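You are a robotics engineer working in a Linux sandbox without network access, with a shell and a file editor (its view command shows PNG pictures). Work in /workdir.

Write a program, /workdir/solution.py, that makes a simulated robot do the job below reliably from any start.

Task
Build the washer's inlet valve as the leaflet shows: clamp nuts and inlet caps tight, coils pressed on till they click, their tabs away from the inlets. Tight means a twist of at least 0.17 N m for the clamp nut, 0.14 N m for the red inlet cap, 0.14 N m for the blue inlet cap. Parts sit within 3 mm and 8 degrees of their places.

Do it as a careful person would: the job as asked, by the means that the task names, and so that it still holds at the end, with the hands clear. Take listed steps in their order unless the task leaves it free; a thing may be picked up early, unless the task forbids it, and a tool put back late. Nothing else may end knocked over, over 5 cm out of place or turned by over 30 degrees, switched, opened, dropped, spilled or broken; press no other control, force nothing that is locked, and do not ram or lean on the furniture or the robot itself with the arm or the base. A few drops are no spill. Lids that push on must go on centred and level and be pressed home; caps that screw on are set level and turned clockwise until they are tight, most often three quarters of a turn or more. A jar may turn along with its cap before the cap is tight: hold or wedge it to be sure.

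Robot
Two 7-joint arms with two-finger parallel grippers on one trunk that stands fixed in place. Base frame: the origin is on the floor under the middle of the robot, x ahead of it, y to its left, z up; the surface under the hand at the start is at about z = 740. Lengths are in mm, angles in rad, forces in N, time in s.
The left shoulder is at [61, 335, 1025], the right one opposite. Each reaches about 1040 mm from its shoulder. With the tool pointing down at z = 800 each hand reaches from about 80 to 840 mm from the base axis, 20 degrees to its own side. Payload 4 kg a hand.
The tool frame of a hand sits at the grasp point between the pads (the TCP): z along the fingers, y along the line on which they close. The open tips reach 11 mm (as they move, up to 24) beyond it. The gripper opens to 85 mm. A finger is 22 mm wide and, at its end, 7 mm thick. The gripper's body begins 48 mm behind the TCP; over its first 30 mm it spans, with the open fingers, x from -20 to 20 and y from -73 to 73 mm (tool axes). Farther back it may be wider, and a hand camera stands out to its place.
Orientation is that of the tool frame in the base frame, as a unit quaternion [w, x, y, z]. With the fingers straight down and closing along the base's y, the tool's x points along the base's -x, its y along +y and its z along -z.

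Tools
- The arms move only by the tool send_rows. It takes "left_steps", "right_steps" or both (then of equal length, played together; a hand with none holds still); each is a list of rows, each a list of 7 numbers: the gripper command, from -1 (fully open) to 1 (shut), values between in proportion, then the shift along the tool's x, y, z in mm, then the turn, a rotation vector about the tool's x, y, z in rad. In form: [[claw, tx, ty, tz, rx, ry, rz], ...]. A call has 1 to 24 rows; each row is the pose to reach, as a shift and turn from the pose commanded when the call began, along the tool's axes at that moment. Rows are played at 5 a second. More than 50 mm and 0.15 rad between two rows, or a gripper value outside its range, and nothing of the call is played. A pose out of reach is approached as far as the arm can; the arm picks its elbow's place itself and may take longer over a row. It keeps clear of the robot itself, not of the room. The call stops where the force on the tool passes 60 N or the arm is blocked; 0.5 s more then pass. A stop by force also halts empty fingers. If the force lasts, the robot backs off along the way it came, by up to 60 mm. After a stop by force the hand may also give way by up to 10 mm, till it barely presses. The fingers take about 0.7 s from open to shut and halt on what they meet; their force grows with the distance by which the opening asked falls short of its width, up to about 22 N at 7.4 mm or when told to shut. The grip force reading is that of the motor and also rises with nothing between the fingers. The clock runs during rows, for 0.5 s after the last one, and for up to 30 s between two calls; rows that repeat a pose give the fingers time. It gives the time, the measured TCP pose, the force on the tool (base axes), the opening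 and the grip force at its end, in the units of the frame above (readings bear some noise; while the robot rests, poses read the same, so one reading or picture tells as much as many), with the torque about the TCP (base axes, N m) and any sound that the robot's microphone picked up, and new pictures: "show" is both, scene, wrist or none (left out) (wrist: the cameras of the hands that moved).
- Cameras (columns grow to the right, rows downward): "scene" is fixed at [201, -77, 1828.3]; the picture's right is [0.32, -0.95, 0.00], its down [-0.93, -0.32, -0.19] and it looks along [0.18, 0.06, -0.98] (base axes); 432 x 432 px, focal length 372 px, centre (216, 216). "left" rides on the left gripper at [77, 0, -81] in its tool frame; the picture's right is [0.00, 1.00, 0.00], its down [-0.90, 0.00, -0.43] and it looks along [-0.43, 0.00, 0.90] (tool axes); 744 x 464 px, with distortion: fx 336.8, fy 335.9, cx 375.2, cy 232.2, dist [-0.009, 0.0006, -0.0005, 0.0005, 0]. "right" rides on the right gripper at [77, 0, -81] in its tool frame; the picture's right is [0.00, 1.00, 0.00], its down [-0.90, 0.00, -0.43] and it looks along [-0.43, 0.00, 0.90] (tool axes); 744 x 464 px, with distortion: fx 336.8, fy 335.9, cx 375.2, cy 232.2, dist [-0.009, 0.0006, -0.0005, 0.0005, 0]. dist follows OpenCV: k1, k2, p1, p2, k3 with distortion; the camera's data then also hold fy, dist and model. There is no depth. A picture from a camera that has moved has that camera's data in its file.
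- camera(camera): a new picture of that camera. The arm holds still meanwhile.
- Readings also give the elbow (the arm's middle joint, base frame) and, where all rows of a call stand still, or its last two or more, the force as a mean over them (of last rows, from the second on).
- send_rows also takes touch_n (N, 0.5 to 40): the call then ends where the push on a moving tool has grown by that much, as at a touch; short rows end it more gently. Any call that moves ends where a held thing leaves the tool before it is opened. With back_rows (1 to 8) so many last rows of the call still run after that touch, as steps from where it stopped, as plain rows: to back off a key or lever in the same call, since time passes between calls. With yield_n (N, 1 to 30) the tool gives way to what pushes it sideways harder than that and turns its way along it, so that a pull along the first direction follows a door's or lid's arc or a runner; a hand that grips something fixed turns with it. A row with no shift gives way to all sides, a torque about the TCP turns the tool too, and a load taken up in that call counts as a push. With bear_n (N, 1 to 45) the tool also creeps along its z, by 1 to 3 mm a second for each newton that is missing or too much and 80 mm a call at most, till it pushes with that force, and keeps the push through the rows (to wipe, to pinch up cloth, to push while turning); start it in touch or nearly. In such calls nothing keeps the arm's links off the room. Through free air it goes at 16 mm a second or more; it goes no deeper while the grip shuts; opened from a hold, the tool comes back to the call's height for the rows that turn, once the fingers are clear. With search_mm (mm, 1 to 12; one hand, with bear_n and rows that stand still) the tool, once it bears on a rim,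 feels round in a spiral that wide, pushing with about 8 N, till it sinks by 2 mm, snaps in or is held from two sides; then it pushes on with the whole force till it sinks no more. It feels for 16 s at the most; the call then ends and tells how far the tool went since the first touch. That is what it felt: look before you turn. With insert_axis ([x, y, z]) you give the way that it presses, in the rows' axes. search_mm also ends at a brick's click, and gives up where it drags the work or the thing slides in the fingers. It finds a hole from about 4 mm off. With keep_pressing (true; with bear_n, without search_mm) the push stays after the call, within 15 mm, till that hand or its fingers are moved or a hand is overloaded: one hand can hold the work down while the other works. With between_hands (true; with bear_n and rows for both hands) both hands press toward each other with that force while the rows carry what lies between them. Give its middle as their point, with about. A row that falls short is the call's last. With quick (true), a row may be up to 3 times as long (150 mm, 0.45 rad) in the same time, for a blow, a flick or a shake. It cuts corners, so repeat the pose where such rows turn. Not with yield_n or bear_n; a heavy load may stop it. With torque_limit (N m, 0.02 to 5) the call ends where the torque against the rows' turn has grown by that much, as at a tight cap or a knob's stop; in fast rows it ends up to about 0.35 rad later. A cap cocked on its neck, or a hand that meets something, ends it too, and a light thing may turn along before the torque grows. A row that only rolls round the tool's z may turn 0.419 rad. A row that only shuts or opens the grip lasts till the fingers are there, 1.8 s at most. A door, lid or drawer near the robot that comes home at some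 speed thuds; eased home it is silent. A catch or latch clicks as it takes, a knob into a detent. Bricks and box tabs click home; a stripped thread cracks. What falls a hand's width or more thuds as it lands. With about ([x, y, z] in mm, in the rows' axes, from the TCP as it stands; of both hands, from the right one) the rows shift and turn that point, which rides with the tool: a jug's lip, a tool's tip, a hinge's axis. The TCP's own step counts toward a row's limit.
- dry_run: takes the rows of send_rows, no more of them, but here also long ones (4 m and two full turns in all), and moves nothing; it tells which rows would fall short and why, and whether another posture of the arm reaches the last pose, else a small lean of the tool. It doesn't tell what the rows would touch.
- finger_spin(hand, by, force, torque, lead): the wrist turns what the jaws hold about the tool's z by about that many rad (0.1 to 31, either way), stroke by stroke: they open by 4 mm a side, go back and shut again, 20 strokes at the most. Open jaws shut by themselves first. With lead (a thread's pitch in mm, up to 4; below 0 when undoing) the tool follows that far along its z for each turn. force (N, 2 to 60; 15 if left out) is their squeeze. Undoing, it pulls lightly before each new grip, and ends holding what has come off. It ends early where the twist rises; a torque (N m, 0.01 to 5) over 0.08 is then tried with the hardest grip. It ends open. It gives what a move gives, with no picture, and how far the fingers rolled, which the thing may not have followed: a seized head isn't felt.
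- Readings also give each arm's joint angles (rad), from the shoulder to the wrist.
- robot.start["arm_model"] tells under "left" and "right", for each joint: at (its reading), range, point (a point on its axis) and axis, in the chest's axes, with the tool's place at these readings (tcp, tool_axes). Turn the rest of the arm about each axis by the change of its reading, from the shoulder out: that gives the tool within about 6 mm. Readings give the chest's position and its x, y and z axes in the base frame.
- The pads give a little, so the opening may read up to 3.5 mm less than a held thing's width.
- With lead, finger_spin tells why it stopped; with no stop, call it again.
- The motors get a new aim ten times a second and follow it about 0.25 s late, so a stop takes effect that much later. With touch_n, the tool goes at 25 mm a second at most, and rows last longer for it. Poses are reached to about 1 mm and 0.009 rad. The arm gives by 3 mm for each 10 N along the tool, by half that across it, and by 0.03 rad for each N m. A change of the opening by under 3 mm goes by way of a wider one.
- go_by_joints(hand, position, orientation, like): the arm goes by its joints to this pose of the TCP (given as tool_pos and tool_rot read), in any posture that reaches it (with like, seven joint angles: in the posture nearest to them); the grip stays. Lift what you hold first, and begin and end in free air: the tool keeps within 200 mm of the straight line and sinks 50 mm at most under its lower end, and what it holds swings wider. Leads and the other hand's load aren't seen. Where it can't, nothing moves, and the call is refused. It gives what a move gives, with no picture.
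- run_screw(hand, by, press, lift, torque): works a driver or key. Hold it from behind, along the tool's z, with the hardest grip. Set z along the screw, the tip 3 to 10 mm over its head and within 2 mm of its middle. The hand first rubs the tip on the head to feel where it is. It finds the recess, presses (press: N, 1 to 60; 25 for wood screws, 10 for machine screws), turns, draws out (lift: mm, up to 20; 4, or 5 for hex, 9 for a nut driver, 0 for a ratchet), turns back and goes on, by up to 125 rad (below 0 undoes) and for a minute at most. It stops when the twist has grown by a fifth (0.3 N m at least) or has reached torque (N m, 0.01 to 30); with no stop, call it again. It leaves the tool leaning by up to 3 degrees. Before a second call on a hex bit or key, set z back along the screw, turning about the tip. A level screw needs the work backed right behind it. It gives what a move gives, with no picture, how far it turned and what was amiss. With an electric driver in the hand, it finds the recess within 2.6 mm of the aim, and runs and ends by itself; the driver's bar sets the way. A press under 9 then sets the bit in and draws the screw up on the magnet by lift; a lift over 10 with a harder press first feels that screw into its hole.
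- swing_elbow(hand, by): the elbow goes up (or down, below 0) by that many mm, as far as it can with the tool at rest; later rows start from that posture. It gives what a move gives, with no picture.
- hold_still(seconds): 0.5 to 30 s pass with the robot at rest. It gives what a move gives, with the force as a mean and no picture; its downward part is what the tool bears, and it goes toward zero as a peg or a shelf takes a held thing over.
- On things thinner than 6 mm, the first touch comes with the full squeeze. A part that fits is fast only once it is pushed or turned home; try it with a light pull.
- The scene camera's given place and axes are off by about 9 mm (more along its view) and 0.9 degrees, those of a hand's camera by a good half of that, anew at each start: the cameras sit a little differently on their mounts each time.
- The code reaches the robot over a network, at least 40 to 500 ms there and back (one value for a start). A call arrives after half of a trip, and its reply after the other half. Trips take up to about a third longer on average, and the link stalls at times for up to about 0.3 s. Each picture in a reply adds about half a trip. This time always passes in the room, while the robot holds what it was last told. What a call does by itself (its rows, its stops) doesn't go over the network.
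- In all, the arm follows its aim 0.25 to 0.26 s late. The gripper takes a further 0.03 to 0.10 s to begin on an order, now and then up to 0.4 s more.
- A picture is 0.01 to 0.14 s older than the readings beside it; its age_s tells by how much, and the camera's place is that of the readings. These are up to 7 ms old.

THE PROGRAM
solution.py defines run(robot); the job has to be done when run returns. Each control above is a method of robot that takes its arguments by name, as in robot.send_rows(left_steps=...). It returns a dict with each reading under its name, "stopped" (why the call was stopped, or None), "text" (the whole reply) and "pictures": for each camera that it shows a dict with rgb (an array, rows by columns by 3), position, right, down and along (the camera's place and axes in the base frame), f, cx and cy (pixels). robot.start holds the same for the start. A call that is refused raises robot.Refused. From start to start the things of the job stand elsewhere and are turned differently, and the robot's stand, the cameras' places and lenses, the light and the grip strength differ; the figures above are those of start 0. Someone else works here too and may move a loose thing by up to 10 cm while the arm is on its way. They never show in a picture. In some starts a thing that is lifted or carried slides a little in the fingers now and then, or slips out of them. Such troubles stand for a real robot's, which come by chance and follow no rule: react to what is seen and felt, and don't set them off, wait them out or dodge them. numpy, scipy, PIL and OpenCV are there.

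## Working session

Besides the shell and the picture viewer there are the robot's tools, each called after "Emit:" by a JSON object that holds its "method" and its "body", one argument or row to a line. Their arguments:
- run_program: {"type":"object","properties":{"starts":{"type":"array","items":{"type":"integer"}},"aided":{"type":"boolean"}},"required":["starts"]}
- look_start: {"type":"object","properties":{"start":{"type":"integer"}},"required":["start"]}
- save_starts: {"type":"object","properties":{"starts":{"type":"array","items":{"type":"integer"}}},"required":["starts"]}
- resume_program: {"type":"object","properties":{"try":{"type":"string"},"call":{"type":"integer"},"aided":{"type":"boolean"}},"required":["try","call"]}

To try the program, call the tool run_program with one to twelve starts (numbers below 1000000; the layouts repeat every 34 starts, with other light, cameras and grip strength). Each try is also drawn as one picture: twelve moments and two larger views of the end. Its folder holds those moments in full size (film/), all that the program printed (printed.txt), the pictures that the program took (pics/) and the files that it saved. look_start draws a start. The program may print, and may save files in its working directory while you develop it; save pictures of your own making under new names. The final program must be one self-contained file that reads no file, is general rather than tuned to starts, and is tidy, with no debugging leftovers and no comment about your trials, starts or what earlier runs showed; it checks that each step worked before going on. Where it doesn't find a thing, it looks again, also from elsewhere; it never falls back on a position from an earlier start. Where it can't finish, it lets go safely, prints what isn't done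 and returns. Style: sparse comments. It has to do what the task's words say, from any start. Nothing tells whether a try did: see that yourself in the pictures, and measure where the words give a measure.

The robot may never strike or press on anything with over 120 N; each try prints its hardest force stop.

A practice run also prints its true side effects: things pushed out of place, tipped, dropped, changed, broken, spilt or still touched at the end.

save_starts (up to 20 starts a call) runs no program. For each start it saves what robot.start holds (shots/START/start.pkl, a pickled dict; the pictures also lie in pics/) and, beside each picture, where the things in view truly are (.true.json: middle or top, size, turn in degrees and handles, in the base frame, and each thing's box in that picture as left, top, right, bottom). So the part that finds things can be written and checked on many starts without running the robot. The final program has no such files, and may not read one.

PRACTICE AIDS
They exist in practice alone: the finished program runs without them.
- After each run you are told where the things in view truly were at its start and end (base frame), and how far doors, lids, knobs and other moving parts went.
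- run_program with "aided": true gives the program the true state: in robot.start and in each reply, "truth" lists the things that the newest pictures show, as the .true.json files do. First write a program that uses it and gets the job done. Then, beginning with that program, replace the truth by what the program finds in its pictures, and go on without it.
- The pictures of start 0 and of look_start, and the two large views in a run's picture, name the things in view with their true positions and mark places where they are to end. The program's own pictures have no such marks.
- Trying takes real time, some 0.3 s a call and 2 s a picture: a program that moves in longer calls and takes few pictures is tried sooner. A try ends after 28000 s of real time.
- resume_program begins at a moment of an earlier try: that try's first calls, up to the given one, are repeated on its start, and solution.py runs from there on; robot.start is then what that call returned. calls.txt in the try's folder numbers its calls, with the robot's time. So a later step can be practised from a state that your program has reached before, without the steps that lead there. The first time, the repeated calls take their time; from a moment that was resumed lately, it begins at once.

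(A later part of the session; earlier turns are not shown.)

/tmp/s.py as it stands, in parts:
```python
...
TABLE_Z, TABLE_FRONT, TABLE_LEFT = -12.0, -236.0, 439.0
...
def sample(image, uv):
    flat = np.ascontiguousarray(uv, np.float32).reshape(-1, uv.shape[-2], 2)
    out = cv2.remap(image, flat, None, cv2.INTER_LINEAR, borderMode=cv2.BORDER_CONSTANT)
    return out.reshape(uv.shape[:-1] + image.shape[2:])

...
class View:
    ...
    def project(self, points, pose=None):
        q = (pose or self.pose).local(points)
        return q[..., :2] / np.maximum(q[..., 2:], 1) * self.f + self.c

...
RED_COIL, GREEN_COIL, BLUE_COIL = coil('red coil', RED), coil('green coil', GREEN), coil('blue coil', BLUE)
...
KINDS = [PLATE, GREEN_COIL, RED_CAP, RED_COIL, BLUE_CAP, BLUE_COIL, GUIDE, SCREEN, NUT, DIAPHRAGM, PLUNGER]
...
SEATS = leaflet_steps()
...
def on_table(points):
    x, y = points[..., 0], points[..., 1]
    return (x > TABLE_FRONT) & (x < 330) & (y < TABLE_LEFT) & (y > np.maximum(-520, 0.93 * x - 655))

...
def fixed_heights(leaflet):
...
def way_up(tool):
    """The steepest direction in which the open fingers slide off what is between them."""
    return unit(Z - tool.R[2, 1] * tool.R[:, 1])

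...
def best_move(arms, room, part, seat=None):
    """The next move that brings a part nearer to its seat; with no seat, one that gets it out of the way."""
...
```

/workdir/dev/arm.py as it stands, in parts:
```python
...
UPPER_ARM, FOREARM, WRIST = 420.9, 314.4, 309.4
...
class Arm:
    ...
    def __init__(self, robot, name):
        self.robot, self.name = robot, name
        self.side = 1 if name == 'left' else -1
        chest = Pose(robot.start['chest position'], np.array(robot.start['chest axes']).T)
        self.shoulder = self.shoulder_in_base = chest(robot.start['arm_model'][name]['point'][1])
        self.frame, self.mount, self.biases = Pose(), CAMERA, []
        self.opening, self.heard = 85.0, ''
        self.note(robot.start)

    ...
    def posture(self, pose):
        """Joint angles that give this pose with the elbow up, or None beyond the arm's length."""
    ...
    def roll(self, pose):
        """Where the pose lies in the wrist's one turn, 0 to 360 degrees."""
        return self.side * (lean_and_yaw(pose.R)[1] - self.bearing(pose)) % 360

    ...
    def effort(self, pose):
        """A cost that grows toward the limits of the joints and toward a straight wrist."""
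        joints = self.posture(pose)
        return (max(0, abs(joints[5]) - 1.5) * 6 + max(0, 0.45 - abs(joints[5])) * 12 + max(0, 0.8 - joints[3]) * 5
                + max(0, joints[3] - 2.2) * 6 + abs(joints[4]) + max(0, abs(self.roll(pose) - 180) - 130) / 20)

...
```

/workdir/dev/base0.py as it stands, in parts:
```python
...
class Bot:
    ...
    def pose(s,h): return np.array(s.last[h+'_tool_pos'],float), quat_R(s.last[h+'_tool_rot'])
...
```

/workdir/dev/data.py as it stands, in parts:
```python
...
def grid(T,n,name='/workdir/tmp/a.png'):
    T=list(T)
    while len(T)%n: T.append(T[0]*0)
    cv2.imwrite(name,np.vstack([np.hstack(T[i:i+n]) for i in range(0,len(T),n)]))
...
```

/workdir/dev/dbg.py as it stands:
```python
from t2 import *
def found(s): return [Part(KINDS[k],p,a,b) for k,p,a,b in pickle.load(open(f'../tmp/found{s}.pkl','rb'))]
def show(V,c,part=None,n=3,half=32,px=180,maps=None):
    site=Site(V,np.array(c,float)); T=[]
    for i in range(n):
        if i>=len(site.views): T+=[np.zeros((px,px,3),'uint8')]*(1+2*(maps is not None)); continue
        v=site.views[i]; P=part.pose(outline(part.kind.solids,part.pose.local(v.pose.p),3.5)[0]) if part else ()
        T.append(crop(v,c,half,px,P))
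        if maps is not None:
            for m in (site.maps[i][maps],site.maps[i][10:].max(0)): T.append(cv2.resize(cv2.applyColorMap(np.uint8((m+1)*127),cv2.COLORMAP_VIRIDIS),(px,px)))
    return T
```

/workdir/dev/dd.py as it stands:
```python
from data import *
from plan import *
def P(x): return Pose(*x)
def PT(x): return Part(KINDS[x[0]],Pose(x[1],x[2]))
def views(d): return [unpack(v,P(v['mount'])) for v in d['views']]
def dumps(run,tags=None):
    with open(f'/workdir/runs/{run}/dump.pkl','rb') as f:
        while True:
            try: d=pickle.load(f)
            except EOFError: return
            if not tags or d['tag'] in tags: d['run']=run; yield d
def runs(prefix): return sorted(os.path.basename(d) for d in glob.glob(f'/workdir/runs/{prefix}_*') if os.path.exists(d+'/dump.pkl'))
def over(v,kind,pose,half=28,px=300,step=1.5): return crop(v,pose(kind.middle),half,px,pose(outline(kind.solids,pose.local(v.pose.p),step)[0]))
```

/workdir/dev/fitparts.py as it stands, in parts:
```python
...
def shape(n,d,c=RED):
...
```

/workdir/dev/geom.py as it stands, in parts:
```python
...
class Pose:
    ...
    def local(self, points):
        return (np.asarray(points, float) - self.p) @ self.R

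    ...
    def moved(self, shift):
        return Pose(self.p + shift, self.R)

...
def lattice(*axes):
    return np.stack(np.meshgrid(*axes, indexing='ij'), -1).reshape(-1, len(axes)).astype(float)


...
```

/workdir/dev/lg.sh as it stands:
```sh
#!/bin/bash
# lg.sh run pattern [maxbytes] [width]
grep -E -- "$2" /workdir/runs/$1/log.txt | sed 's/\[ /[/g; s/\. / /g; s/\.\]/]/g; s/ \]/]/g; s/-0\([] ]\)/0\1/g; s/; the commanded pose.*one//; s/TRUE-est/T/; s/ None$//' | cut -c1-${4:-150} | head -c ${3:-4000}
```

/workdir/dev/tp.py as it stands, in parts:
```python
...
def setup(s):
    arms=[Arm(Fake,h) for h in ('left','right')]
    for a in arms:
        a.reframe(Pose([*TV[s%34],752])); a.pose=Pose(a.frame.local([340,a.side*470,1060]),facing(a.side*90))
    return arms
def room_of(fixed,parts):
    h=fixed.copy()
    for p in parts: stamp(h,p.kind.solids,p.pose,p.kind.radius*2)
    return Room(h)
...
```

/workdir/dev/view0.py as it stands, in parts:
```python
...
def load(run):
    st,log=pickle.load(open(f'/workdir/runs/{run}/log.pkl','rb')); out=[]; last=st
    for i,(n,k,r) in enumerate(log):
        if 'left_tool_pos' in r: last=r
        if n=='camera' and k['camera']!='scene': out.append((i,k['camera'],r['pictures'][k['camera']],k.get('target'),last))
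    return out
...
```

Emit:
{"method": "run_program", "body": {
  "starts": [1,2,3,5,6,7,8,9,10,11],
  "aided": true
}}

```text
start 1: the program ran to its end; ended at 1830 s after 946 calls; force stops 0; side effects: none; picture: runs/016_start1/film.png
truly, at the start (base frame, mm): rubber diaphragm middle [548.0, 199.0, 752.0], turned 52.0 degrees; steel plunger middle [550.0, 140.0, 752.0], turned -76.0 degrees; plunger guide middle [336.0, 322.0, 774.0], turned -113.0 degrees; rubber diaphragm middle [449.0, 219.0, 758.0], turned -32.0 degrees; steel plunger middle [553.0, 42.0, 744.0], turned 86.0 degrees; plunger guide middle [534.0, 390.0, 774.0], turned -180.0 degrees; rubber diaphragm middle [273.0, 343.0, 758.0], turned -179.0 degrees; steel plunger middle [464.0, 466.0, 752.0], turned 175.0 degrees; plunger guide middle [557.0, 284.0, 762.0], turned 171.0 degrees; retainer plate middle [242.0, 186.0, 752.0], turned -89.0 degrees; filter screen middle [539.0, -104.0, 764.0], turned -120.0 degrees; filter screen middle [345.0, -252.0, 764.0], turned 171.0 degrees; red solenoid coil middle [413.0, -317.0, 753.0], turned 106.0 degrees; green solenoid coil middle [376.0, -99.0, 765.0], turned 51.0 degrees; blue solenoid coil middle [461.0, -136.0, 765.0], turned 175.0 degrees; clamp nut middle [271.0, 10.0, 762.0], turned -94.0 degrees
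truly, at the end (base frame, mm): plunger guide middle [460.0, 60.0, 818.0], turned -142.0 degrees; plunger guide middle [460.0, 12.0, 818.0], turned 135.0 degrees; plunger guide middle [460.0, 108.0, 818.0], turned -174.0 degrees; retainer plate middle [459.0, 60.0, 804.0], turned -90.0 degrees; red solenoid coil middle [466.0, 108.0, 824.0], turned -89.0 degrees; green solenoid coil middle [466.0, 60.0, 824.0], turned -89.0 degrees; blue solenoid coil middle [466.0, 12.0, 824.0], turned -89.0 degrees; clamp nut middle [460.0, 155.0, 820.0], turned -65.0 degrees; red inlet cap middle [402.0, 100.0, 800.0], turned -176.0 degrees; clamp nut middle [460.0, -35.0, 820.0], turned -73.0 degrees; blue inlet cap middle [402.0, 20.0, 800.0], turned 123.0 degrees
Setback with the plunger: the plunger is no longer where it was seen
Setback with the plunger: the plunger is no longer where it was seen
Setback with the plunger guide: the plunger guide did not stay on its seat
The valve is built.

start 2: the program ran to its end; ended at 2255 s after 1147 calls; force stops 0; side effects: none; picture: runs/016_start2/film.png
truly, at the start (base frame, mm): rubber diaphragm middle [601.0, 499.0, 746.0], turned -133.0 degrees; steel plunger middle [441.0, 137.0, 764.0], turned -134.0 degrees; plunger guide middle [589.0, 421.0, 774.0], turned -108.0 degrees; rubber diaphragm middle [500.0, 307.0, 758.0], turned 139.0 degrees; steel plunger middle [648.0, 305.0, 764.0], turned -169.0 degrees; plunger guide middle [418.0, 268.0, 767.0], turned 83.0 degrees; rubber diaphragm middle [718.0, 374.0, 758.0], turned 84.0 degrees; steel plunger middle [473.0, 236.0, 764.0], turned 124.0 degrees; plunger guide middle [673.0, 372.0, 774.0], turned 88.0 degrees; retainer plate middle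 [490.0, 110.0, 758.0], turned -90.0 degrees; filter screen middle [440.0, -275.0, 752.0], turned -115.0 degrees; filter screen middle [526.0, -35.0, 764.0], turned -162.0 degrees; red solenoid coil middle [781.0, -160.0, 753.0], turned -78.0 degrees; green solenoid coil middle [693.0, -266.0, 753.0], turned 31.0 degrees; blue solenoid coil middle [634.0, -130.0, 765.0], turned -31.0 degrees; clamp nut middle [764.0, -65.0, 750.0], turned 167.0 degrees
truly, at the end (base frame, mm): plunger guide middle [660.0, 110.0, 818.0], turned -122.0 degrees; plunger guide middle [660.0, 62.0, 818.0], turned 43.0 degrees; plunger guide middle [660.0, 158.0, 818.0], turned 103.0 degrees; retainer plate middle [660.0, 111.0, 804.0], turned -90.0 degrees; filter screen middle [602.0, 70.0, 798.0], turned -176.0 degrees; red solenoid coil middle [666.0, 158.0, 824.0], turned -90.0 degrees; green solenoid coil middle [666.0, 110.0, 824.0], turned -89.0 degrees; blue solenoid coil middle [666.0, 62.0, 824.0], turned -90.0 degrees; clamp nut middle [660.0, 205.0, 820.0], turned -119.0 degrees; red inlet cap middle [602.0, 150.0, 800.0], turned 1.0 degrees; clamp nut middle [660.0, 15.0, 820.0], turned -159.0 degrees; blue inlet cap middle [602.0, 70.0, 800.0], turned -141.0 degrees
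Setback with the clamp nut: the clamp nut slipped out of the fingers
Setback with the clamp nut: stopped in row 11 (right hand): the held thing left the tool; the commanded pose is now the measured one
Setback with the green coil: stopped in row 12 (right hand): the held thing left the tool; the commanded pose is now the measured one
The valve is built.

start 3: the program ran to its end; ended at 2074 s after 1122 calls; force stops 0; side effects: none; picture: runs/016_start3/film.png
truly, at the start (base frame, mm): rubber diaphragm middle [493.0, 275.0, 758.0], turned 148.0 degrees; steel plunger middle [464.0, 339.0, 764.0], turned -177.0 degrees; plunger guide middle [734.0, 283.0, 762.0], turned -115.0 degrees; rubber diaphragm middle [680.0, 262.0, 758.0], turned 86.0 degrees; steel plunger middle [359.0, 276.0, 752.0], turned 160.0 degrees; plunger guide middle [563.0, 411.0, 752.0], turned -14.0 degrees; rubber diaphragm middle [491.0, 231.0, 758.0], turned -169.0 degrees; steel plunger middle [524.0, 229.0, 764.0], turned -25.0 degrees; plunger guide middle [684.0, 216.0, 774.0], turned 74.0 degrees; retainer plate middle [440.0, 10.0, 758.0], turned -90.0 degrees; filter screen middle [701.0, -225.0, 752.0], turned 159.0 degrees; filter screen middle [588.0, -144.0, 764.0], turned 82.0 degrees; red solenoid coil middle [604.0, -403.0, 753.0], turned 122.0 degrees; green solenoid coil middle [495.0, -194.0, 765.0], turned -30.0 degrees; blue solenoid coil middle [366.0, -301.0, 753.0], turned 98.0 degrees; clamp nut middle [735.0, -316.0, 750.0], turned -4.0 degrees
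truly, at the end (base frame, mm): plunger guide middle [610.0, 10.0, 818.0], turned -144.0 degrees; plunger guide middle [610.0, -38.0, 818.0], turned 96.0 degrees; plunger guide middle [610.0, 58.0, 818.0], turned 75.0 degrees; retainer plate middle [610.0, 10.0, 804.0], turned -90.0 degrees; filter screen middle [701.0, -225.0, 752.0], turned 159.0 degrees; filter screen middle [588.0, -144.0, 764.0], turned 82.0 degrees; red solenoid coil middle [616.0, 58.0, 824.0], turned -90.0 degrees; green solenoid coil middle [616.0, 10.0, 824.0], turned -90.0 degrees; blue solenoid coil middle [366.0, -301.0, 753.0], turned 97.0 degrees; clamp nut middle [610.0, -85.0, 820.0], turned -86.0 degrees; red inlet cap middle [412.0, -360.0, 756.0], turned -51.0 degrees; clamp nut middle [610.0, 105.0, 820.0], turned -85.0 degrees
Setback with the diaphragm: the diaphragm was not caught as meant
Setback with the plunger: the plunger is no longer where it was seen
Setback with the plunger: there is no hold on the plunger
Setback with the plunger: the plunger is no longer where it was seen
Setback with the plunger: there is no hold on the plunger
Setback with the blue coil: the arm found no way there
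Setback with the blue coil: the arm found no way there
Setback with the blue coil: the arm found no way there
Setback with the blue coil: the arm found no way there
Setback with the blue coil: the blue coil was not caught as meant
Setback with the blue coil: the arm found no way there
Setback with the blue coil: the arm found no way there
Setback with the blue coil: the blue coil is no longer where it was seen
Setback with the blue coil: the blue coil was not caught as meant
Not done: blue coil, filter screen, filter screen, red inlet cap, blue inlet cap

start 5: the program ran to its end; ended at 2241 s after 982 calls; force stops 0; side effects: none; picture: runs/016_start5/film.png
truly, at the start (base frame, mm): rubber diaphragm middle [453.0, 79.0, 758.0], turned 136.0 degrees; steel plunger middle [415.0, 146.0, 764.0], turned -109.0 degrees; plunger guide middle [710.0, 59.0, 767.0], turned -87.0 degrees; rubber diaphragm middle [648.0, 136.0, 758.0], turned -173.0 degrees; steel plunger middle [376.0, 77.0, 752.0], turned -21.0 degrees; plunger guide middle [576.0, 282.0, 762.0], turned -75.0 degrees; rubber diaphragm middle [405.0, 241.0, 758.0], turned -46.0 degrees; steel plunger middle [616.0, 287.0, 752.0], turned 6.0 degrees; plunger guide middle [522.0, 134.0, 774.0], turned 61.0 degrees; retainer plate middle [447.0, -111.0, 758.0], turned 76.0 degrees; filter screen middle [711.0, -194.0, 752.0], turned 178.0 degrees; filter screen middle [368.0, -335.0, 751.0], turned -118.0 degrees; red solenoid coil middle [677.0, -322.0, 765.0], turned 58.0 degrees; green solenoid coil middle [718.0, -106.0, 753.0], turned -70.0 degrees; blue solenoid coil middle [505.0, -466.0, 753.0], turned -37.0 degrees; clamp nut middle [654.0, -478.0, 750.0], turned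 -4.0 degrees
truly, at the end (base frame, mm): retainer plate middle [610.0, -90.0, 804.0], turned 90.0 degrees; filter screen middle [553.0, -130.0, 798.0], turned -93.0 degrees; red inlet cap middle [552.0, -50.0, 800.0], turned -136.0 degrees; blue inlet cap middle [552.0, -130.0, 800.0], turned 113.0 degrees
The valve is built.

start 6: the program ran to its end; ended at 1901 s after 874 calls; force stops 0; side effects: none; picture: runs/016_start6/film.png
truly, at the start (base frame, mm): rubber diaphragm middle [675.0, 131.0, 746.0], turned -135.0 degrees; steel plunger middle [451.0, 297.0, 764.0], turned 95.0 degrees; plunger guide middle [445.0, 354.0, 762.0], turned 107.0 degrees; rubber diaphragm middle [499.0, 291.0, 758.0], turned -131.0 degrees; steel plunger middle [512.0, 250.0, 764.0], turned 5.0 degrees; plunger guide middle [661.0, 217.0, 767.0], turned -163.0 degrees; rubber diaphragm middle [360.0, 165.0, 758.0], turned -13.0 degrees; steel plunger middle [449.0, 36.0, 764.0], turned -133.0 degrees; plunger guide middle [442.0, 199.0, 774.0], turned 129.0 degrees; retainer plate middle [376.0, -94.0, 758.0], turned -61.0 degrees; filter screen middle [490.0, -226.0, 764.0], turned 176.0 degrees; filter screen middle [661.0, -82.0, 752.0], turned 44.0 degrees; red solenoid coil middle [442.0, -411.0, 753.0], turned 175.0 degrees; green solenoid coil middle [577.0, -408.0, 753.0], turned -122.0 degrees; blue solenoid coil middle [626.0, -280.0, 765.0], turned -4.0 degrees; clamp nut middle [351.0, -231.0, 762.0], turned 75.0 degrees
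truly, at the end (base frame, mm): plunger guide middle [560.0, -88.0, 818.0], turned 91.0 degrees; plunger guide middle [560.0, -40.0, 818.0], turned -16.0 degrees; plunger guide middle [560.0, 8.0, 818.0], turned 146.0 degrees; retainer plate middle [560.0, -40.0, 804.0], turned -90.0 degrees; filter screen middle [503.0, -80.0, 798.0], turned -155.0 degrees; filter screen middle [502.0, 1.0, 798.0], turned 74.0 degrees; blue solenoid coil middle [566.0, -88.0, 824.0], turned -89.0 degrees; clamp nut middle [560.0, -135.0, 820.0], turned 65.0 degrees; red inlet cap middle [502.0, 0.0, 800.0], turned -113.0 degrees; clamp nut middle [560.0, 55.0, 820.0], turned 50.0 degrees
Setback with the diaphragm: the diaphragm was not caught as meant
The valve is built.

start 7: the program ran to its end; ended at 2244 s after 943 calls; force stops 0; side effects: none; picture: runs/016_start7/film.png
truly, at the start (base frame, mm): rubber diaphragm middle [479.0, 468.0, 746.0], turned 104.0 degrees; steel plunger middle [722.0, 388.0, 752.0], turned 120.0 degrees; plunger guide middle [745.0, 197.0, 752.0], turned -76.0 degrees; rubber diaphragm middle [398.0, 438.0, 746.0], turned -105.0 degrees; steel plunger middle [699.0, 131.0, 752.0], turned 14.0 degrees; plunger guide middle [469.0, 245.0, 774.0], turned 102.0 degrees; rubber diaphragm middle [698.0, 29.0, 752.0], turned -4.0 degrees; steel plunger middle [590.0, 380.0, 764.0], turned 112.0 degrees; plunger guide middle [461.0, 348.0, 774.0], turned 162.0 degrees; retainer plate middle [393.0, 129.0, 752.0], turned 90.0 degrees; filter screen middle [489.0, -251.0, 764.0], turned -32.0 degrees; filter screen middle [506.0, -152.0, 764.0], turned -178.0 degrees; red solenoid coil middle [727.0, -163.0, 753.0], turned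 97.0 degrees; green solenoid coil middle [522.0, -314.0, 753.0], turned -89.0 degrees; blue solenoid coil middle [506.0, -203.0, 765.0], turned -79.0 degrees; clamp nut middle [366.0, -300.0, 750.0], turned 55.0 degrees
truly, at the end (base frame, mm): plunger guide middle [610.0, 12.0, 818.0], turned 24.0 degrees; plunger guide middle [610.0, 108.0, 818.0], turned 120.0 degrees; plunger guide middle [610.0, 60.0, 818.0], turned 133.0 degrees; retainer plate middle [609.0, 60.0, 804.0], turned 90.0 degrees; filter screen middle [553.0, 100.0, 798.0], turned -119.0 degrees; red solenoid coil middle [616.0, 108.0, 824.0], turned -89.0 degrees; blue solenoid coil middle [616.0, 11.0, 824.0], turned -101.0 degrees; clamp nut middle [610.0, -35.0, 820.0], turned 57.0 degrees; red inlet cap middle [552.0, 100.0, 800.0], turned 120.0 degrees; clamp nut middle [610.0, 155.0, 820.0], turned -78.0 degrees
Setback with the red coil: the red coil is no longer where it was seen
The valve is built.

start 8: the program ran to its end; ended at 799 s after 529 calls; force stops 0; side effects: none; picture: runs/016_start8/film.png
truly, at the start (base frame, mm): rubber diaphragm middle [337.0, 365.0, 746.0], turned -9.0 degrees; steel plunger middle [528.0, 128.0, 764.0], turned -163.0 degrees; plunger guide middle [448.0, 133.0, 774.0], turned -24.0 degrees; rubber diaphragm middle [454.0, 227.0, 758.0], turned 70.0 degrees; steel plunger middle [559.0, 277.0, 764.0], turned 75.0 degrees; plunger guide middle [660.0, 256.0, 762.0], turned 40.0 degrees; rubber diaphragm middle [646.0, 340.0, 746.0], turned -102.0 degrees; steel plunger middle [351.0, 318.0, 752.0], turned -68.0 degrees; plunger guide middle [433.0, 331.0, 767.0], turned -170.0 degrees; retainer plate middle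 [390.0, -40.0, 758.0], turned -90.0 degrees; filter screen middle [367.0, -323.0, 764.0], turned -80.0 degrees; filter screen middle [631.0, -155.0, 764.0], turned 44.0 degrees; red solenoid coil middle [324.0, -267.0, 753.0], turned -14.0 degrees; green solenoid coil middle [403.0, -234.0, 765.0], turned 174.0 degrees; blue solenoid coil middle [553.0, -296.0, 765.0], turned -54.0 degrees; clamp nut middle [327.0, -84.0, 750.0], turned -163.0 degrees
truly, at the end (base frame, mm): rubber diaphragm middle [560.0, -87.0, 798.0], turned -23.0 degrees; plunger guide middle [448.0, 133.0, 774.0], turned -24.0 degrees; rubber diaphragm middle [560.0, 9.0, 798.0], turned 144.0 degrees; plunger guide middle [660.0, 256.0, 762.0], turned 40.0 degrees; rubber diaphragm middle [560.0, -40.0, 798.0], turned -19.0 degrees; steel plunger middle [351.0, 318.0, 752.0], turned -68.0 degrees; plunger guide middle [432.0, 331.0, 767.0], turned -170.0 degrees; retainer plate middle [390.0, -40.0, 758.0], turned -90.0 degrees; filter screen middle [367.0, -323.0, 764.0], turned -80.0 degrees; filter screen middle [631.0, -155.0, 764.0], turned 44.0 degrees; red solenoid coil middle [324.0, -267.0, 753.0], turned -14.0 degrees; green solenoid coil middle [403.0, -234.0, 765.0], turned 174.0 degrees; clamp nut middle [327.0, -84.0, 750.0], turned -163.0 degrees; red inlet cap middle [451.0, -414.0, 756.0], turned 45.0 degrees; clamp nut middle [436.0, -114.0, 762.0], turned -88.0 degrees; blue inlet cap middle [416.0, -431.0, 758.0], turned 3.0 degrees
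Setback with the diaphragm: the diaphragm was not caught as meant
Setback with the plunger: there is no hold on the plunger
Setback with the plunger: there is no hold on the plunger
Setback with the plunger: there is no hold on the plunger
Setback with the plunger: there is no hold on the plunger
Setback with the plunger: there is no hold on the plunger
Setback with the plunger: there is no hold on the plunger
Setback with the plunger: there is no hold on the plunger
Setback with the plunger: there is no hold on the plunger
Setback with the plunger: there is no hold on the plunger
Not done: plunger, plunger guide, plunger guide, plunger guide, retainer plate, clamp nut, clamp nut, red coil, green coil, blue coil, filter screen, filter screen, red inlet cap, blue inlet cap

start 9: the program ran to its end; ended at 1820 s after 933 calls; force stops 0; side effects: none; picture: runs/016_start9/film.png
truly, at the start (base frame, mm): rubber diaphragm middle [373.0, 338.0, 758.0], turned -70.0 degrees; steel plunger middle [627.0, 348.0, 764.0], turned 131.0 degrees; plunger guide middle [525.0, 274.0, 774.0], turned -2.0 degrees; rubber diaphragm middle [450.0, 187.0, 758.0], turned -21.0 degrees; steel plunger middle [464.0, 288.0, 764.0], turned 31.0 degrees; plunger guide middle [615.0, 187.0, 774.0], turned -87.0 degrees; rubber diaphragm middle [313.0, 235.0, 746.0], turned 64.0 degrees; steel plunger middle [685.0, 128.0, 752.0], turned 31.0 degrees; plunger guide middle [664.0, -111.0, 762.0], turned -174.0 degrees; retainer plate middle [349.0, 45.0, 753.0], turned 88.0 degrees; filter screen middle [441.0, -117.0, 764.0], turned -16.0 degrees; filter screen middle [451.0, -385.0, 752.0], turned -1.0 degrees; red solenoid coil middle [465.0, -286.0,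 765.0], turned 56.0 degrees; green solenoid coil middle [346.0, -179.0, 765.0], turned 136.0 degrees; blue solenoid coil middle [463.0, -180.0, 765.0], turned -11.0 degrees; clamp nut middle [571.0, -357.0, 752.0], turned 171.0 degrees
truly, at the end (base frame, mm): plunger guide middle [560.0, -38.0, 818.0], turned 59.0 degrees; plunger guide middle [560.0, 58.0, 818.0], turned -88.0 degrees; plunger guide middle [560.0, 10.0, 818.0], turned 126.0 degrees; retainer plate middle [559.0, 9.0, 804.0], turned 90.0 degrees; filter screen middle [502.0, 50.0, 798.0], turned 91.0 degrees; red solenoid coil middle [566.0, 58.0, 824.0], turned -90.0 degrees; green solenoid coil middle [566.0, 10.0, 824.0], turned -90.0 degrees; blue solenoid coil middle [566.0, -38.0, 824.0], turned -90.0 degrees; clamp nut middle [560.0, -85.0, 820.0], turned 142.0 degrees; red inlet cap middle [502.0, 50.0, 800.0], turned -101.0 degrees; blue inlet cap middle [502.0, -30.0, 800.0], turned -68.0 degrees
Setback with the diaphragm: stopped in row 13 (left hand): the held thing left the tool; the commanded pose is now the measured one
Setback with the filter screen: the filter screen was not caught as meant
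The valve is built.

start 10: the program ran to its end; ended at 758 s after 532 calls; force stops 0; side effects: none; picture: runs/016_start10/film.png
truly, at the start (base frame, mm): rubber diaphragm middle [469.0, 243.0, 758.0], turned 69.0 degrees; steel plunger middle [579.0, 306.0, 764.0], turned 21.0 degrees; plunger guide middle [710.0, 150.0, 767.0], turned -45.0 degrees; rubber diaphragm middle [512.0, 403.0, 746.0], turned 7.0 degrees; steel plunger middle [685.0, 253.0, 764.0], turned -68.0 degrees; plunger guide middle [649.0, 380.0, 767.0], turned -18.0 degrees; rubber diaphragm middle [599.0, 248.0, 758.0], turned 67.0 degrees; steel plunger middle [373.0, -90.0, 752.0], turned -167.0 degrees; plunger guide middle [413.0, 269.0, 774.0], turned 12.0 degrees; retainer plate middle [440.0, 10.0, 758.0], turned -90.0 degrees; filter screen middle [391.0, -229.0, 764.0], turned 36.0 degrees; filter screen middle [376.0, -152.0, 752.0], turned -136.0 degrees; red solenoid coil middle [378.0, -280.0, 761.0], turned -90.0 degrees; green solenoid coil middle [451.0, -373.0, 753.0], turned -167.0 degrees; blue solenoid coil middle [678.0, -362.0, 753.0], turned 62.0 degrees; clamp nut middle [595.0, -326.0, 762.0], turned -106.0 degrees
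truly, at the end (base frame, mm): rubber diaphragm middle [610.0, 10.0, 798.0], turned 42.0 degrees; plunger guide middle [710.0, 150.0, 767.0], turned -45.0 degrees; steel plunger middle [685.0, 253.0, 764.0], turned -68.0 degrees; plunger guide middle [649.0, 380.0, 767.0], turned -18.0 degrees; plunger guide middle [413.0, 269.0, 774.0], turned 12.0 degrees; retainer plate middle [440.0, 10.0, 758.0], turned -90.0 degrees; filter screen middle [391.0, -229.0, 764.0], turned 36.0 degrees; red solenoid coil middle [465.0, -273.0, 765.0], turned -89.0 degrees; green solenoid coil middle [451.0, -373.0, 753.0], turned -167.0 degrees; blue solenoid coil middle [678.0, -362.0, 753.0], turned 62.0 degrees; clamp nut middle [595.0, -326.0, 762.0], turned -106.0 degrees; clamp nut middle [572.0, -374.0, 750.0], turned -15.0 degrees
Setback with the plunger: there is no hold on the plunger
Setback with the plunger: there is no hold on the plunger
Setback with the plunger: there is no hold on the plunger
Setback with the plunger: there is no hold on the plunger
Setback with the plunger: there is no hold on the plunger
Setback with the plunger: there is no hold on the plunger
Setback with the plunger: there is no hold on the plunger
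Setback with the plunger: there is no hold on the plunger
Setback with the plunger: there is no hold on the plunger
Not done: plunger, plunger guide, plunger guide, plunger guide, retainer plate, clamp nut, clamp nut, red coil, green coil, blue coil, filter screen, filter screen, red inlet cap, blue inlet cap

start 11: the program ran to its end; ended at 1747 s after 823 calls; force stops 0; side effects: none; picture: runs/016_start11/film.png
truly, at the start (base frame, mm): rubber diaphragm middle [452.0, 461.0, 746.0], turned -120.0 degrees; steel plunger middle [598.0, 327.0, 764.0], turned -58.0 degrees; plunger guide middle [346.0, 392.0, 774.0], turned 19.0 degrees; rubber diaphragm middle [460.0, 264.0, 758.0], turned 79.0 degrees; steel plunger middle [401.0, 375.0, 764.0], turned 26.0 degrees; plunger guide middle [534.0, 395.0, 774.0], turned 90.0 degrees; rubber diaphragm middle [523.0, 220.0, 758.0], turned 123.0 degrees; steel plunger middle [442.0, -65.0, 764.0], turned -72.0 degrees; plunger guide middle [661.0, 90.0, 762.0], turned 1.0 degrees; retainer plate middle [390.0, 60.0, 758.0], turned -90.0 degrees; filter screen middle [446.0, -160.0, 764.0], turned -159.0 degrees; filter screen middle [533.0, -206.0, 764.0], turned -173.0 degrees; red solenoid coil middle [518.0, -149.0, 765.0], turned 96.0 degrees; green solenoid coil middle [415.0, -332.0, 753.0], turned -122.0 degrees; blue solenoid coil middle [545.0, -256.0, 765.0], turned -108.0 degrees; clamp nut middle [323.0, -306.0, 750.0], turned 97.0 degrees
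truly, at the end (base frame, mm): plunger guide middle [560.0, 12.0, 818.0], turned 18.0 degrees; plunger guide middle [560.0, 60.0, 818.0], turned 60.0 degrees; plunger guide middle [560.0, 108.0, 818.0], turned 0.0 degrees; retainer plate middle [560.0, 59.0, 804.0], turned -91.0 degrees; filter screen middle [502.0, 101.0, 798.0], turned -115.0 degrees; filter screen middle [502.0, 21.0, 798.0], turned -142.0 degrees; red solenoid coil middle [566.0, 108.0, 824.0], turned -90.0 degrees; green solenoid coil middle [566.0, 60.0, 824.0], turned -88.0 degrees; blue solenoid coil middle [566.0, 12.0, 824.0], turned -88.0 degrees; clamp nut middle [560.0, -35.0, 820.0], turned 88.0 degrees; red inlet cap middle [502.0, 100.0, 800.0], turned 127.0 degrees; clamp nut middle [560.0, 155.0, 820.0], turned -3.0 degrees; blue inlet cap middle [502.0, 20.0, 800.0], turned 106.0 degrees
The valve is built.
```

```bash
cd /workdir/dev && for r in 8 10; do echo "-- $r"; ./lg.sh 016_start$r 'measure plunger|SETBACK|survey|grasp|set down' 9000 150 | tail -32 | head -9; done; echo; ./lg.sh 016_start3 'coil|SETBACK|survey' 19000 160 | tail -32
```

```text
-- 8
106 131 survey 24 19 of 19 MB 293
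116 179 grasp left gap 23.70 of 23.80 err [-1.5 1.2 1.6] lean 0 F [0.1 -0.6 0.5] rest
156 237 grasp left gap 0.10 of 23.80 err [1.1 0.5 0] lean 0 F [-0.3 -0.3 -0.1] rest
157 238 SETBACK the diaphragm was not caught as meant
179 277 grasp left gap 23.50 of 23.80 err [-0.2 1.4 0.4] lean 0 F [-0.1 0.1 1.3] rest
207 322 grasp left gap 24.20 of 23.80 err [2.1 0.2 -0.8] lean 0 F [0.5 1.5 -0.3] rest
232 358 measure plunger [-8.8 168 10.7] tilt 1 sc 179 fit 0.46 lead 1 last 0.36 shift [0.6 -0.1 -0.9] T [0 0 1] tilt 0
236 366 grasp left gap 8.10 of 8 err [-1 0.3 0.4] lean 0 F [0.4 0.3 0.2] rest
274 432 measure plunger [21.6 317.3 11.4] tilt 179 sc 185 fit 0.48 lead 2 last 0.39 shift [0.7 0.2 -0.2] T [0 -0.3 0.3] tilt 0
-- 10
115 157 grasp left gap 23.40 of 23.80 err [-0.4 0.5 0.5] lean 0 F [0 -0.9 0.5] rest
154 220 grasp left gap 23.70 of 23.80 err [-0.3 0.6 1.3] lean 0 F [-0.8 0.1 -0.3] rest
181 258 grasp left gap 23.90 of 23.80 err [-1.4 -1.2 -0.3] lean 0 F [-0.7 0 -0.8] rest
205 291 measure plunger [-10 295.6 10.7] tilt 179 sc 163 fit 0.42 lead 0 last 0.33 shift [0.7 -0.2 -0.9] T [-0.9 -0.2 0.5] tilt 0
209 298 grasp left gap 7.90 of 8 err [0.5 0.5 1] lean 0 F [-0.3 -0.2 0.4] rest
249 368 measure plunger [-211.8 -101.9 -0.5] tilt 178 sc 87 fit 0.22 lead 1 last 0.26 shift [0 -1.3 -0.1] T [-0.4 -1.1 -0.4] tilt 0
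253 376 grasp right gap 8.00 of 8 err [0.5 -0.5 -0.2] lean 0 F [0.1 0 -0.3] rest
278 409 measure plunger [-235.8 -407.7 -11.4] tilt 92 sc 101 fit 0.52 lead 0 last 0.46 shift [-0.1 -5.1 -0.9] T [259.4 406.5 68.6] tilt 0
278 409 SETBACK there is no hold on the plunger

731 1529 measure red coil [20.2 -409.9 1.4] tilt 0 sc 986 fit 0.51 lead 54 last 0.40 shift [-0.5 -0.1 0.3] T [4.3 0.2 -0.1] tilt 0
740 1546 held red coil share 0.74 shift [-0.1 0 0] [0 0 0] gap 29.80 T [0.1 0 0.4] tilt 0
748 1560 touch red coil [0.4 -0.1 1.4] entry 27.70 F [-0.1 -0.3 1.4]
755 1569 verify red coil share 0.84 [0.5 0.3 0] (np.float64(-0.29534484319656357), np.float64(0.7569953453841796)) T [0.4 -0.4 0.2] tilt 0
766 1584 feel red coil 0.49
767 1586 == seat 13 green coil
773 1594 measure green coil [-95.3 -207.7 14] tilt 0 sc 1320 fit 0.67 lead 103 last 0.63 shift [-0.3 0.6 0.9] T [1.9 -1.8 -0.9] tilt 0
781 1607 held green coil share 0.71 shift [-0.6 0 0] [0 0 0] gap 29.80 T [0 -0.1 -0.4] tilt 1
789 1621 touch green coil [0 0 1.5] entry 27.70 F [0.7 0.7 0.9]
796 1630 verify green coil share 0.83 [0.3 0.1 0] (np.float64(-0.12958078063031062), np.float64(0.690324757699418)) T [0 -0.4 0.2] tilt 0
796 1630 == seat 14 blue coil
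810 1646 SETBACK the arm found no way there
823 1661 SETBACK the arm found no way there
836 1676 SETBACK the arm found no way there
849 1691 SETBACK the arm found no way there
926 1768 survey 24 5 of 5 MB 291
938 1802 measure blue coil [-227.1 -303.9 5.2] tilt 105 sc 494 fit 0.47 lead 93 last 0.29 shift [0.6 1.1 -1.4] T [9 -3.3 -0.3] tilt 90
941 1805 measure blue coil [-227.3 -304.3 5.8] tilt 107 sc 458 fit 0.44 lead 87 last 0.35 shift [-0.1 -0.4 0.6] T [9 -2.8 -0.9] tilt 90
946 1816 SETBACK the blue coil was not caught as meant
957 1834 seek blue coil [-229.1 -299.9 4.9] tilt 72 sc 290 fit 0.31 lead 2
967 1853 measure blue coil [-222.9 -304.4 2.6] tilt 90 sc 644 fit 0.46 lead 259 last 0.46 shift [6.2 -4.6 -2.3] T [3.3 -1.9 0.8] tilt 90
978 1858 SETBACK the arm found no way there
992 1878 SETBACK the arm found no way there
1070 1956 survey 24 5 of 5 MB 291
1079 1988 measure blue coil [-221.2 -307.4 3] tilt 95 sc 399 fit 0.30 lead 15 last 0.18 shift [4.1 -1.7 -1.3] T [2.6 -3 4] tilt 90
1084 2000 measure blue coil [-222.2 -306.9 4.5] tilt 80 sc 423 fit 0.33 lead 146 last 0.05 shift [-1.1 0.6 1.5] T [3.3 0.6 -1.1] tilt 90
1084 2000 SETBACK the blue coil is no longer where it was seen
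1095 2018 seek blue coil [-223.8 -304.4 3.7] tilt 85 sc 554 fit 0.50 lead 189
1107 2043 measure blue coil [-221.6 -307 3] tilt 85 sc 582 fit 0.40 lead 89 last 0.23 shift [2.2 -2.6 -0.7] T [2.3 0.7 0.3] tilt 90
1110 2047 measure blue coil [-220.4 -306.8 2.6] tilt 90 sc 689 fit 0.41 lead 278 last 0.29 shift [1.2 0.1 -0.4] T [0.9 0.6 0.7] tilt 90
1113 2050 measure blue coil [-219.6 -306.8 2.5] tilt 91 sc 666 fit 0.38 lead 278 last 0.26 shift [0.8 0 -0.1] T [-0.1 0.5 0.9] tilt 90
1118 2061 SETBACK the blue coil was not caught as meant
```

```bash
cd /workdir/dev && for r in 8 10; do echo "-- $r"; ./lg.sh 016_start$r 'measure plunger|SETBACK|survey|seek|set down' 19000 150 | tail -24 | head -14; done; echo; ./lg.sh 016_start7 '.' 99000 160 | grep -A22 '== seat 14'; ./lg.sh 016_start3 'grasp' 9000 | tail -2
```

```text
-- 8
232 358 measure plunger [-8.8 168 10.7] tilt 1 sc 179 fit 0.46 lead 1 last 0.36 shift [0.6 -0.1 -0.9] T [0 0 1] tilt 0
274 432 measure plunger [21.6 317.3 11.4] tilt 179 sc 185 fit 0.48 lead 2 last 0.39 shift [0.7 0.2 -0.2] T [0 -0.3 0.3] tilt 0
305 477 measure plunger [-236.9 -469 -11.6] tilt 90 sc 89 fit 0.58 lead 2 last 0.52 shift [-0.1 7.8 -1] T [260.9 468 69.3] tilt 0
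305 477 SETBACK there is no hold on the plunger
312 488 measure plunger [-236 -457.6 -9.8] tilt 89 sc 90 fit 0.62 lead 1 last 0.58 shift [0.9 11.3 1.8] T [260.1 456.7 67.5] tilt 0
315 495 measure plunger [-237.3 -455.5 -12.1] tilt 90 sc 85 fit 0.58 lead 1 last 0.50 shift [-1.3 2.2 -2.4] T [261.4 454.6 69.8] tilt 0
315 495 SETBACK there is no hold on the plunger
322 506 measure plunger [-237.2 -448.2 -11.2] tilt 90 sc 84 fit 0.58 lead 0 last 0.56 shift [0.1 7.3 1] T [261.3 447.3 68.8] tilt 0
322 506 SETBACK there is no hold on the plunger
329 517 measure plunger [-237 -457.4 -11.1] tilt 90 sc 89 fit 0.57 lead 1 last 0.52 shift [0.2 -9.1 0] T [261.1 456.4 68.8] tilt 0
329 517 SETBACK there is no hold on the plunger
405 593 survey 24 14 of 14 MB 293
413 634 measure plunger [-236.5 -406.3 -10.2] tilt 90 sc 81 fit 0.62 lead 0 last 0.57 shift [1 5.4 1.3] T [260.6 405.4 67.9] tilt 0
416 638 measure plunger [-237.6 -397.8 -12.1] tilt 90 sc 82 fit 0.57 lead 0 last 0.50 shift [-1.1 8.5 -1.9] T [261.6 396.9 69.8] tilt 0
-- 10
278 409 measure plunger [-235.8 -407.7 -11.4] tilt 92 sc 101 fit 0.52 lead 0 last 0.46 shift [-0.1 -5.1 -0.9] T [259.4 406.5 68.6] tilt 0
278 409 SETBACK there is no hold on the plunger
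285 419 measure plunger [-236.1 -397.4 -11.9] tilt 90 sc 97 fit 0.51 lead 1 last 0.52 shift [-0.3 10.3 -0.5] T [259.7 396.1 69] tilt 0
285 419 SETBACK there is no hold on the plunger
292 430 measure plunger [-236.1 -392.1 -11] tilt 89 sc 99 fit 0.53 lead 0 last 0.48 shift [-0.1 5.2 0.9] T [259.7 390.9 68.2] tilt 0
292 430 SETBACK there is no hold on the plunger
299 440 measure plunger [-236.1 -389.3 -11.6] tilt 90 sc 96 fit 0.50 lead 0 last 0.54 shift [0.1 2.8 -0.6] T [259.7 388.1 68.7] tilt 0
299 440 SETBACK there is no hold on the plunger
375 509 survey 24 14 of 14 MB 294
383 549 measure plunger [-235 -390.8 -9.7] tilt 88 sc 96 fit 0.54 lead 1 last 0.54 shift [1.2 -6.8 1.7] T [258.6 389.6 66.9] tilt 0
386 554 measure plunger [-235.9 -379.5 -11.4] tilt 89 sc 90 fit 0.50 lead 0 last 0.41 shift [-0.9 11.4 -1.7] T [259.5 378.3 68.5] tilt 0
386 554 SETBACK there is no hold on the plunger
393 564 measure plunger [-236.1 -369.1 -11.5] tilt 89 sc 90 fit 0.51 lead 1 last 0.49 shift [-0.3 10.4 -0.1] T [259.7 367.8 68.7] tilt 0
393 564 SETBACK there is no hold on the plunger

767 1778 == seat 14 blue coil
773 1788 measure blue coil [-85.8 -264 13.1] tilt 1 sc 1357 fit 0.69 lead 111 last 0.69 shift [0 0.4 0] T [0.5 0 -0.2] tilt 0
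777 1798 grasp right gap 30.00 of 30 err [0.1 -1.8 0.6] lean 1 F [0.9 -0.3 0.5] rest
781 1804 held blue coil share 0.75 shift [-0.4 0 0] [0 0 0] gap 30.00 T [0.3 0.6 0.9] tilt 0
781 1804 tab 11.97 0.55
789 1819 touch blue coil [0 -0.7 3.3] entry 27.70 F [0.3 1 -0.8]
790 1821 ! send_rows None snap
790 1821 press 5 {} [0 -0.2 0.2] F [1.5 2.6 2.6] snap
795 1829 verify blue coil share 0.77 [-0.4 0.1 0] (np.float64(-12.291739799762338), np.float64(0.6978246612445942)) T [0 -1.1 0.2] tilt 0
795 1829 == seat 15 filter screen
801 1840 measure filter screen [-79.7 -212.3 12.4] tilt 1 sc 616 fit 0.67 lead 373 last 0.72 shift [-0.1 0.2 0.6] T [0.3 0.2 -0.5] tilt 0
805 1850 grasp right gap 7.00 of 6.80 err [-0.9 0 -0.3] lean 0 F [0.1 -0.7 -0.2] rest
809 1856 held filter screen share 0.90 shift [-0.6 0 -0.3] [0 0 0] gap 7.00 T [0.6 0.7 0.2] tilt 1
817 1870 touch filter screen [0.2 -0.6 0.5] entry 11.00 F [-0.1 -0.7 0]
818 1872 press 5 {} [0.5 -0.3 0.5] F [-1.2 -0.9 4.7]
824 1880 verify filter screen share 0.89 [0.1 -0.5 0] T [1.1 -0.1 0.1] tilt 0
835 1898 feel filter screen 0.31
836 1900 == seat 16 filter screen
842 1912 measure filter screen [-96.8 -311.1 12.8] tilt 0 sc 629 fit 0.68 lead 355 last 0.72 shift [-0.2 0.4 1] T [0.5 0.1 -0.9] tilt 0
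846 1921 grasp right gap 7.30 of 6.80 err [0 1.1 0.9] lean 0 F [-0.3 0.4 0.5] rest
850 1927 held filter screen share 0.80 shift [-0.6 0 -0.1] [0 0 0] gap 7.00 T [1 0.3 0.7] tilt 2
858 1940 touch filter screen [-0.7 -0.2 0.5] entry 11.00 F [-0.1 0.9 -0.1]
859 1942 press 5 {} [-0.4 -0.1 0.3] F [-0.2 -0.9 6.1]
945 1815 grasp right gap 33.70 of 30.00 err [-0.5 -0.2 0.4] lean 14 F [-0.3 -0.3 -0.2] rest 90
1117 2059 grasp left gap 0.20 of 30.00 err [0.5 12.5 54.4] lean 46 F [0 0.1 0.1] rest 0
```

```bash
cd /workdir/dev && cat > tz.py <<'E'
from dd import *
T=[]
def add(run,call,n=2,half=40):
    for d in dumps(run,['measure']):
        if d['call']==call:
            p=PT(d['found'])
            for v in views(d)[-n:]: T.append(over(v,p.kind,p.pose,half,280,2.5))
for a in sys.argv[1:]:
    r,c,*n=a.split(':'); add(r,int(c),*map(int,n))
grid(T,4)
E
python3 tz.py 016_start10:278:2 016_start3:941:3 016_start3:1113:3
```

```text
(no output)
```

View /workdir/tmp/a.png

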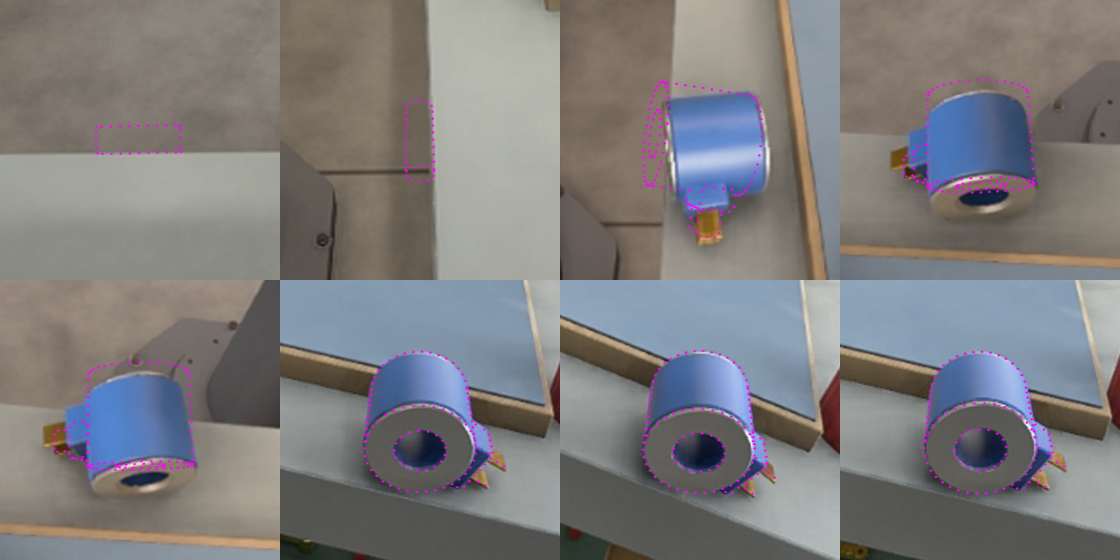

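```bash
cd /workdir/runs/016_start3 && sed -n '797,812p;1114,1119p' calls.txt | cut -c1-170; cd ../../dev; cat > tq.py <<'E'
from dd import *
from tp import setup, room_of
import job
S=list(dumps('016_start3',['survey']))
M=list(dumps('016_start3',['measure']))
for p,d in ((next(PT(x) for x in S[0]['loose'] if PT(x).kind is BLUE_COIL),S[0]),(PT([m for m in M if m['call']==967][0]['found']),S[1]),(PT(M[-1]['found']),S[2])):
    others=[PT(x) for x in d['loose'] if PT(x).kind is not BLUE_COIL and KINDS.index(PT(x).kind) in (2,4,7)]
    arms=setup(3); room=room_of(fixed_heights(P(d['leaflet'])),others)
    print(p.centre,p.pose.axis,p.pose.R[:,0])
    m=best_move(arms,room,p,SEATS[14]); a=m.arm
    for t in (m.tool,m.tool.moved(60*way_up(m.tool))): print(a.name,m.rest,a.frame(t.p),t.axis,'wrist',a.frame(t.p-WRIST*t.axis),a.posture(t),'roll %.0f eff %.1f'%(a.roll(t),a.effort(t)))
st=pickle.load(open('/workdir/shots/3/start.pkl','rb'))
print(st['arm_model']['left']['range'],st['chest position'])
E
python3 tq.py
```

```text
797 1631.1 s dry_run
798 1634.9 s send_rows
799 1635.2 s dry_run
800 1640.8 s send_rows
801 1641.0 s camera
802 1641.6 s dry_run
803 1646.2 s send_rows
804 1646.5 s camera
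805 1647.0 s dry_run
806 1647.3 s dry_run
807 1647.6 s dry_run
808 1647.8 s dry_run
809 1648.1 s dry_run
810 1648.3 s dry_run
811 1650.5 s send_rows
812 1651.4 s dry_run
1114 2052.5 s send_rows
1115 2053.5 s send_rows
1116 2057.5 s send_rows
1117 2059.3 s send_rows
1118 2060.8 s send_rows
1119 2063.0 s send_rows
[-223.9  -305.54    3.22] [-0.99 -0.12  0.01] [ 0.11 -0.92 -0.38]
left 0 [ 347.24 -293.16  776.02] [ 0.71 -0.05 -0.7 ] wrist [ 126.79 -276.3   992.46] [ 1.46  1.13  0.    1.17  1.02  0.97 -2.33] roll 275 eff 1.0
left 0 [ 345.84 -281.54  834.86] [ 0.71 -0.05 -0.7 ] wrist [ 125.4  -264.68 1051.31] [ 1.46  1.01  0.    1.23  0.98  1.   -2.27] roll 275 eff 1.0
[-222.95 -304.42    2.65] [-0.99 -0.13 -0.  ] [ 0.12 -0.91 -0.39]
left 0 [ 347.98 -292.29  775.32] [ 0.72 -0.04 -0.69] wrist [ 125.45 -278.91  989.87] [ 1.47  1.14  0.    1.16  1.02  0.99 -2.34] roll 276 eff 1.0
left 0 [ 346.43 -280.68  834.16] [ 0.72 -0.04 -0.69] wrist [ 123.91 -267.3  1048.72] [ 1.47  1.02  0.    1.22  0.99  1.02 -2.28] roll 276 eff 1.0
[-219.58 -306.82    2.54] [-0.99 -0.13 -0.02] [ 0.13 -0.92 -0.38]
left 0 [ 351.02 -294.68  774.98] [ 0.73 -0.04 -0.68] wrist [ 125.21 -280.98  986.04] [ 1.47  1.15  0.    1.14  1.03  1.   -2.34] roll 276 eff 1.0
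left 0 [ 349.55 -283.07  833.82] [ 0.73 -0.04 -0.68] wrist [ 123.74 -269.37 1044.89] [ 1.47  1.03  0.    1.21  1.    1.03 -2.28] roll 276 eff 1.0
[[-3.05433, 3.05433], [-2.19911, 2.19911], [-3.05433, 3.05433], [0.03491, 2.53073], [-3.05433, 3.05433], [-2.04204, 2.04204], [-3.05433, 3.05433]] [0.0, -0.0, 1024.9]
```

```bash
cd /workdir/dev; cat > tm2.py <<'E'
from dd import *
T=[]
for r in sys.argv[1:]:
    d=next(dumps(r,['survey'])); V=views(d)
    g=lattice(np.arange(330,-330,-2.),np.arange(560,-620,-2.),[TABLE_Z]).reshape(330,-1,3)
    acc=np.zeros(g.shape,np.float32); W=np.zeros(g.shape[:2],np.float32)
    for v in V:
        uv=v.project(g); w=sample(v.free,uv)*(v.pose.local(g)[...,2]>50)*(200/np.linalg.norm(g-v.pose.p,axis=2))**8
        acc+=sample(v.rgb,uv)*w[...,None]; W+=w
    im=np.ascontiguousarray(np.uint8(acc/np.maximum(W,1e-9)[...,None])[...,::-1])
    m=np.uint8(on_table(g)); im[cv2.morphologyEx(m,cv2.MORPH_GRADIENT,np.ones((2,2),np.uint8))>0]=(255,0,255)
    T.append(im)
grid(T,2)
E
python3 tm2.py 016_start3 016_start8 016_start10 016_start5 016_start2 016_start1
```

```text
(no output)
```

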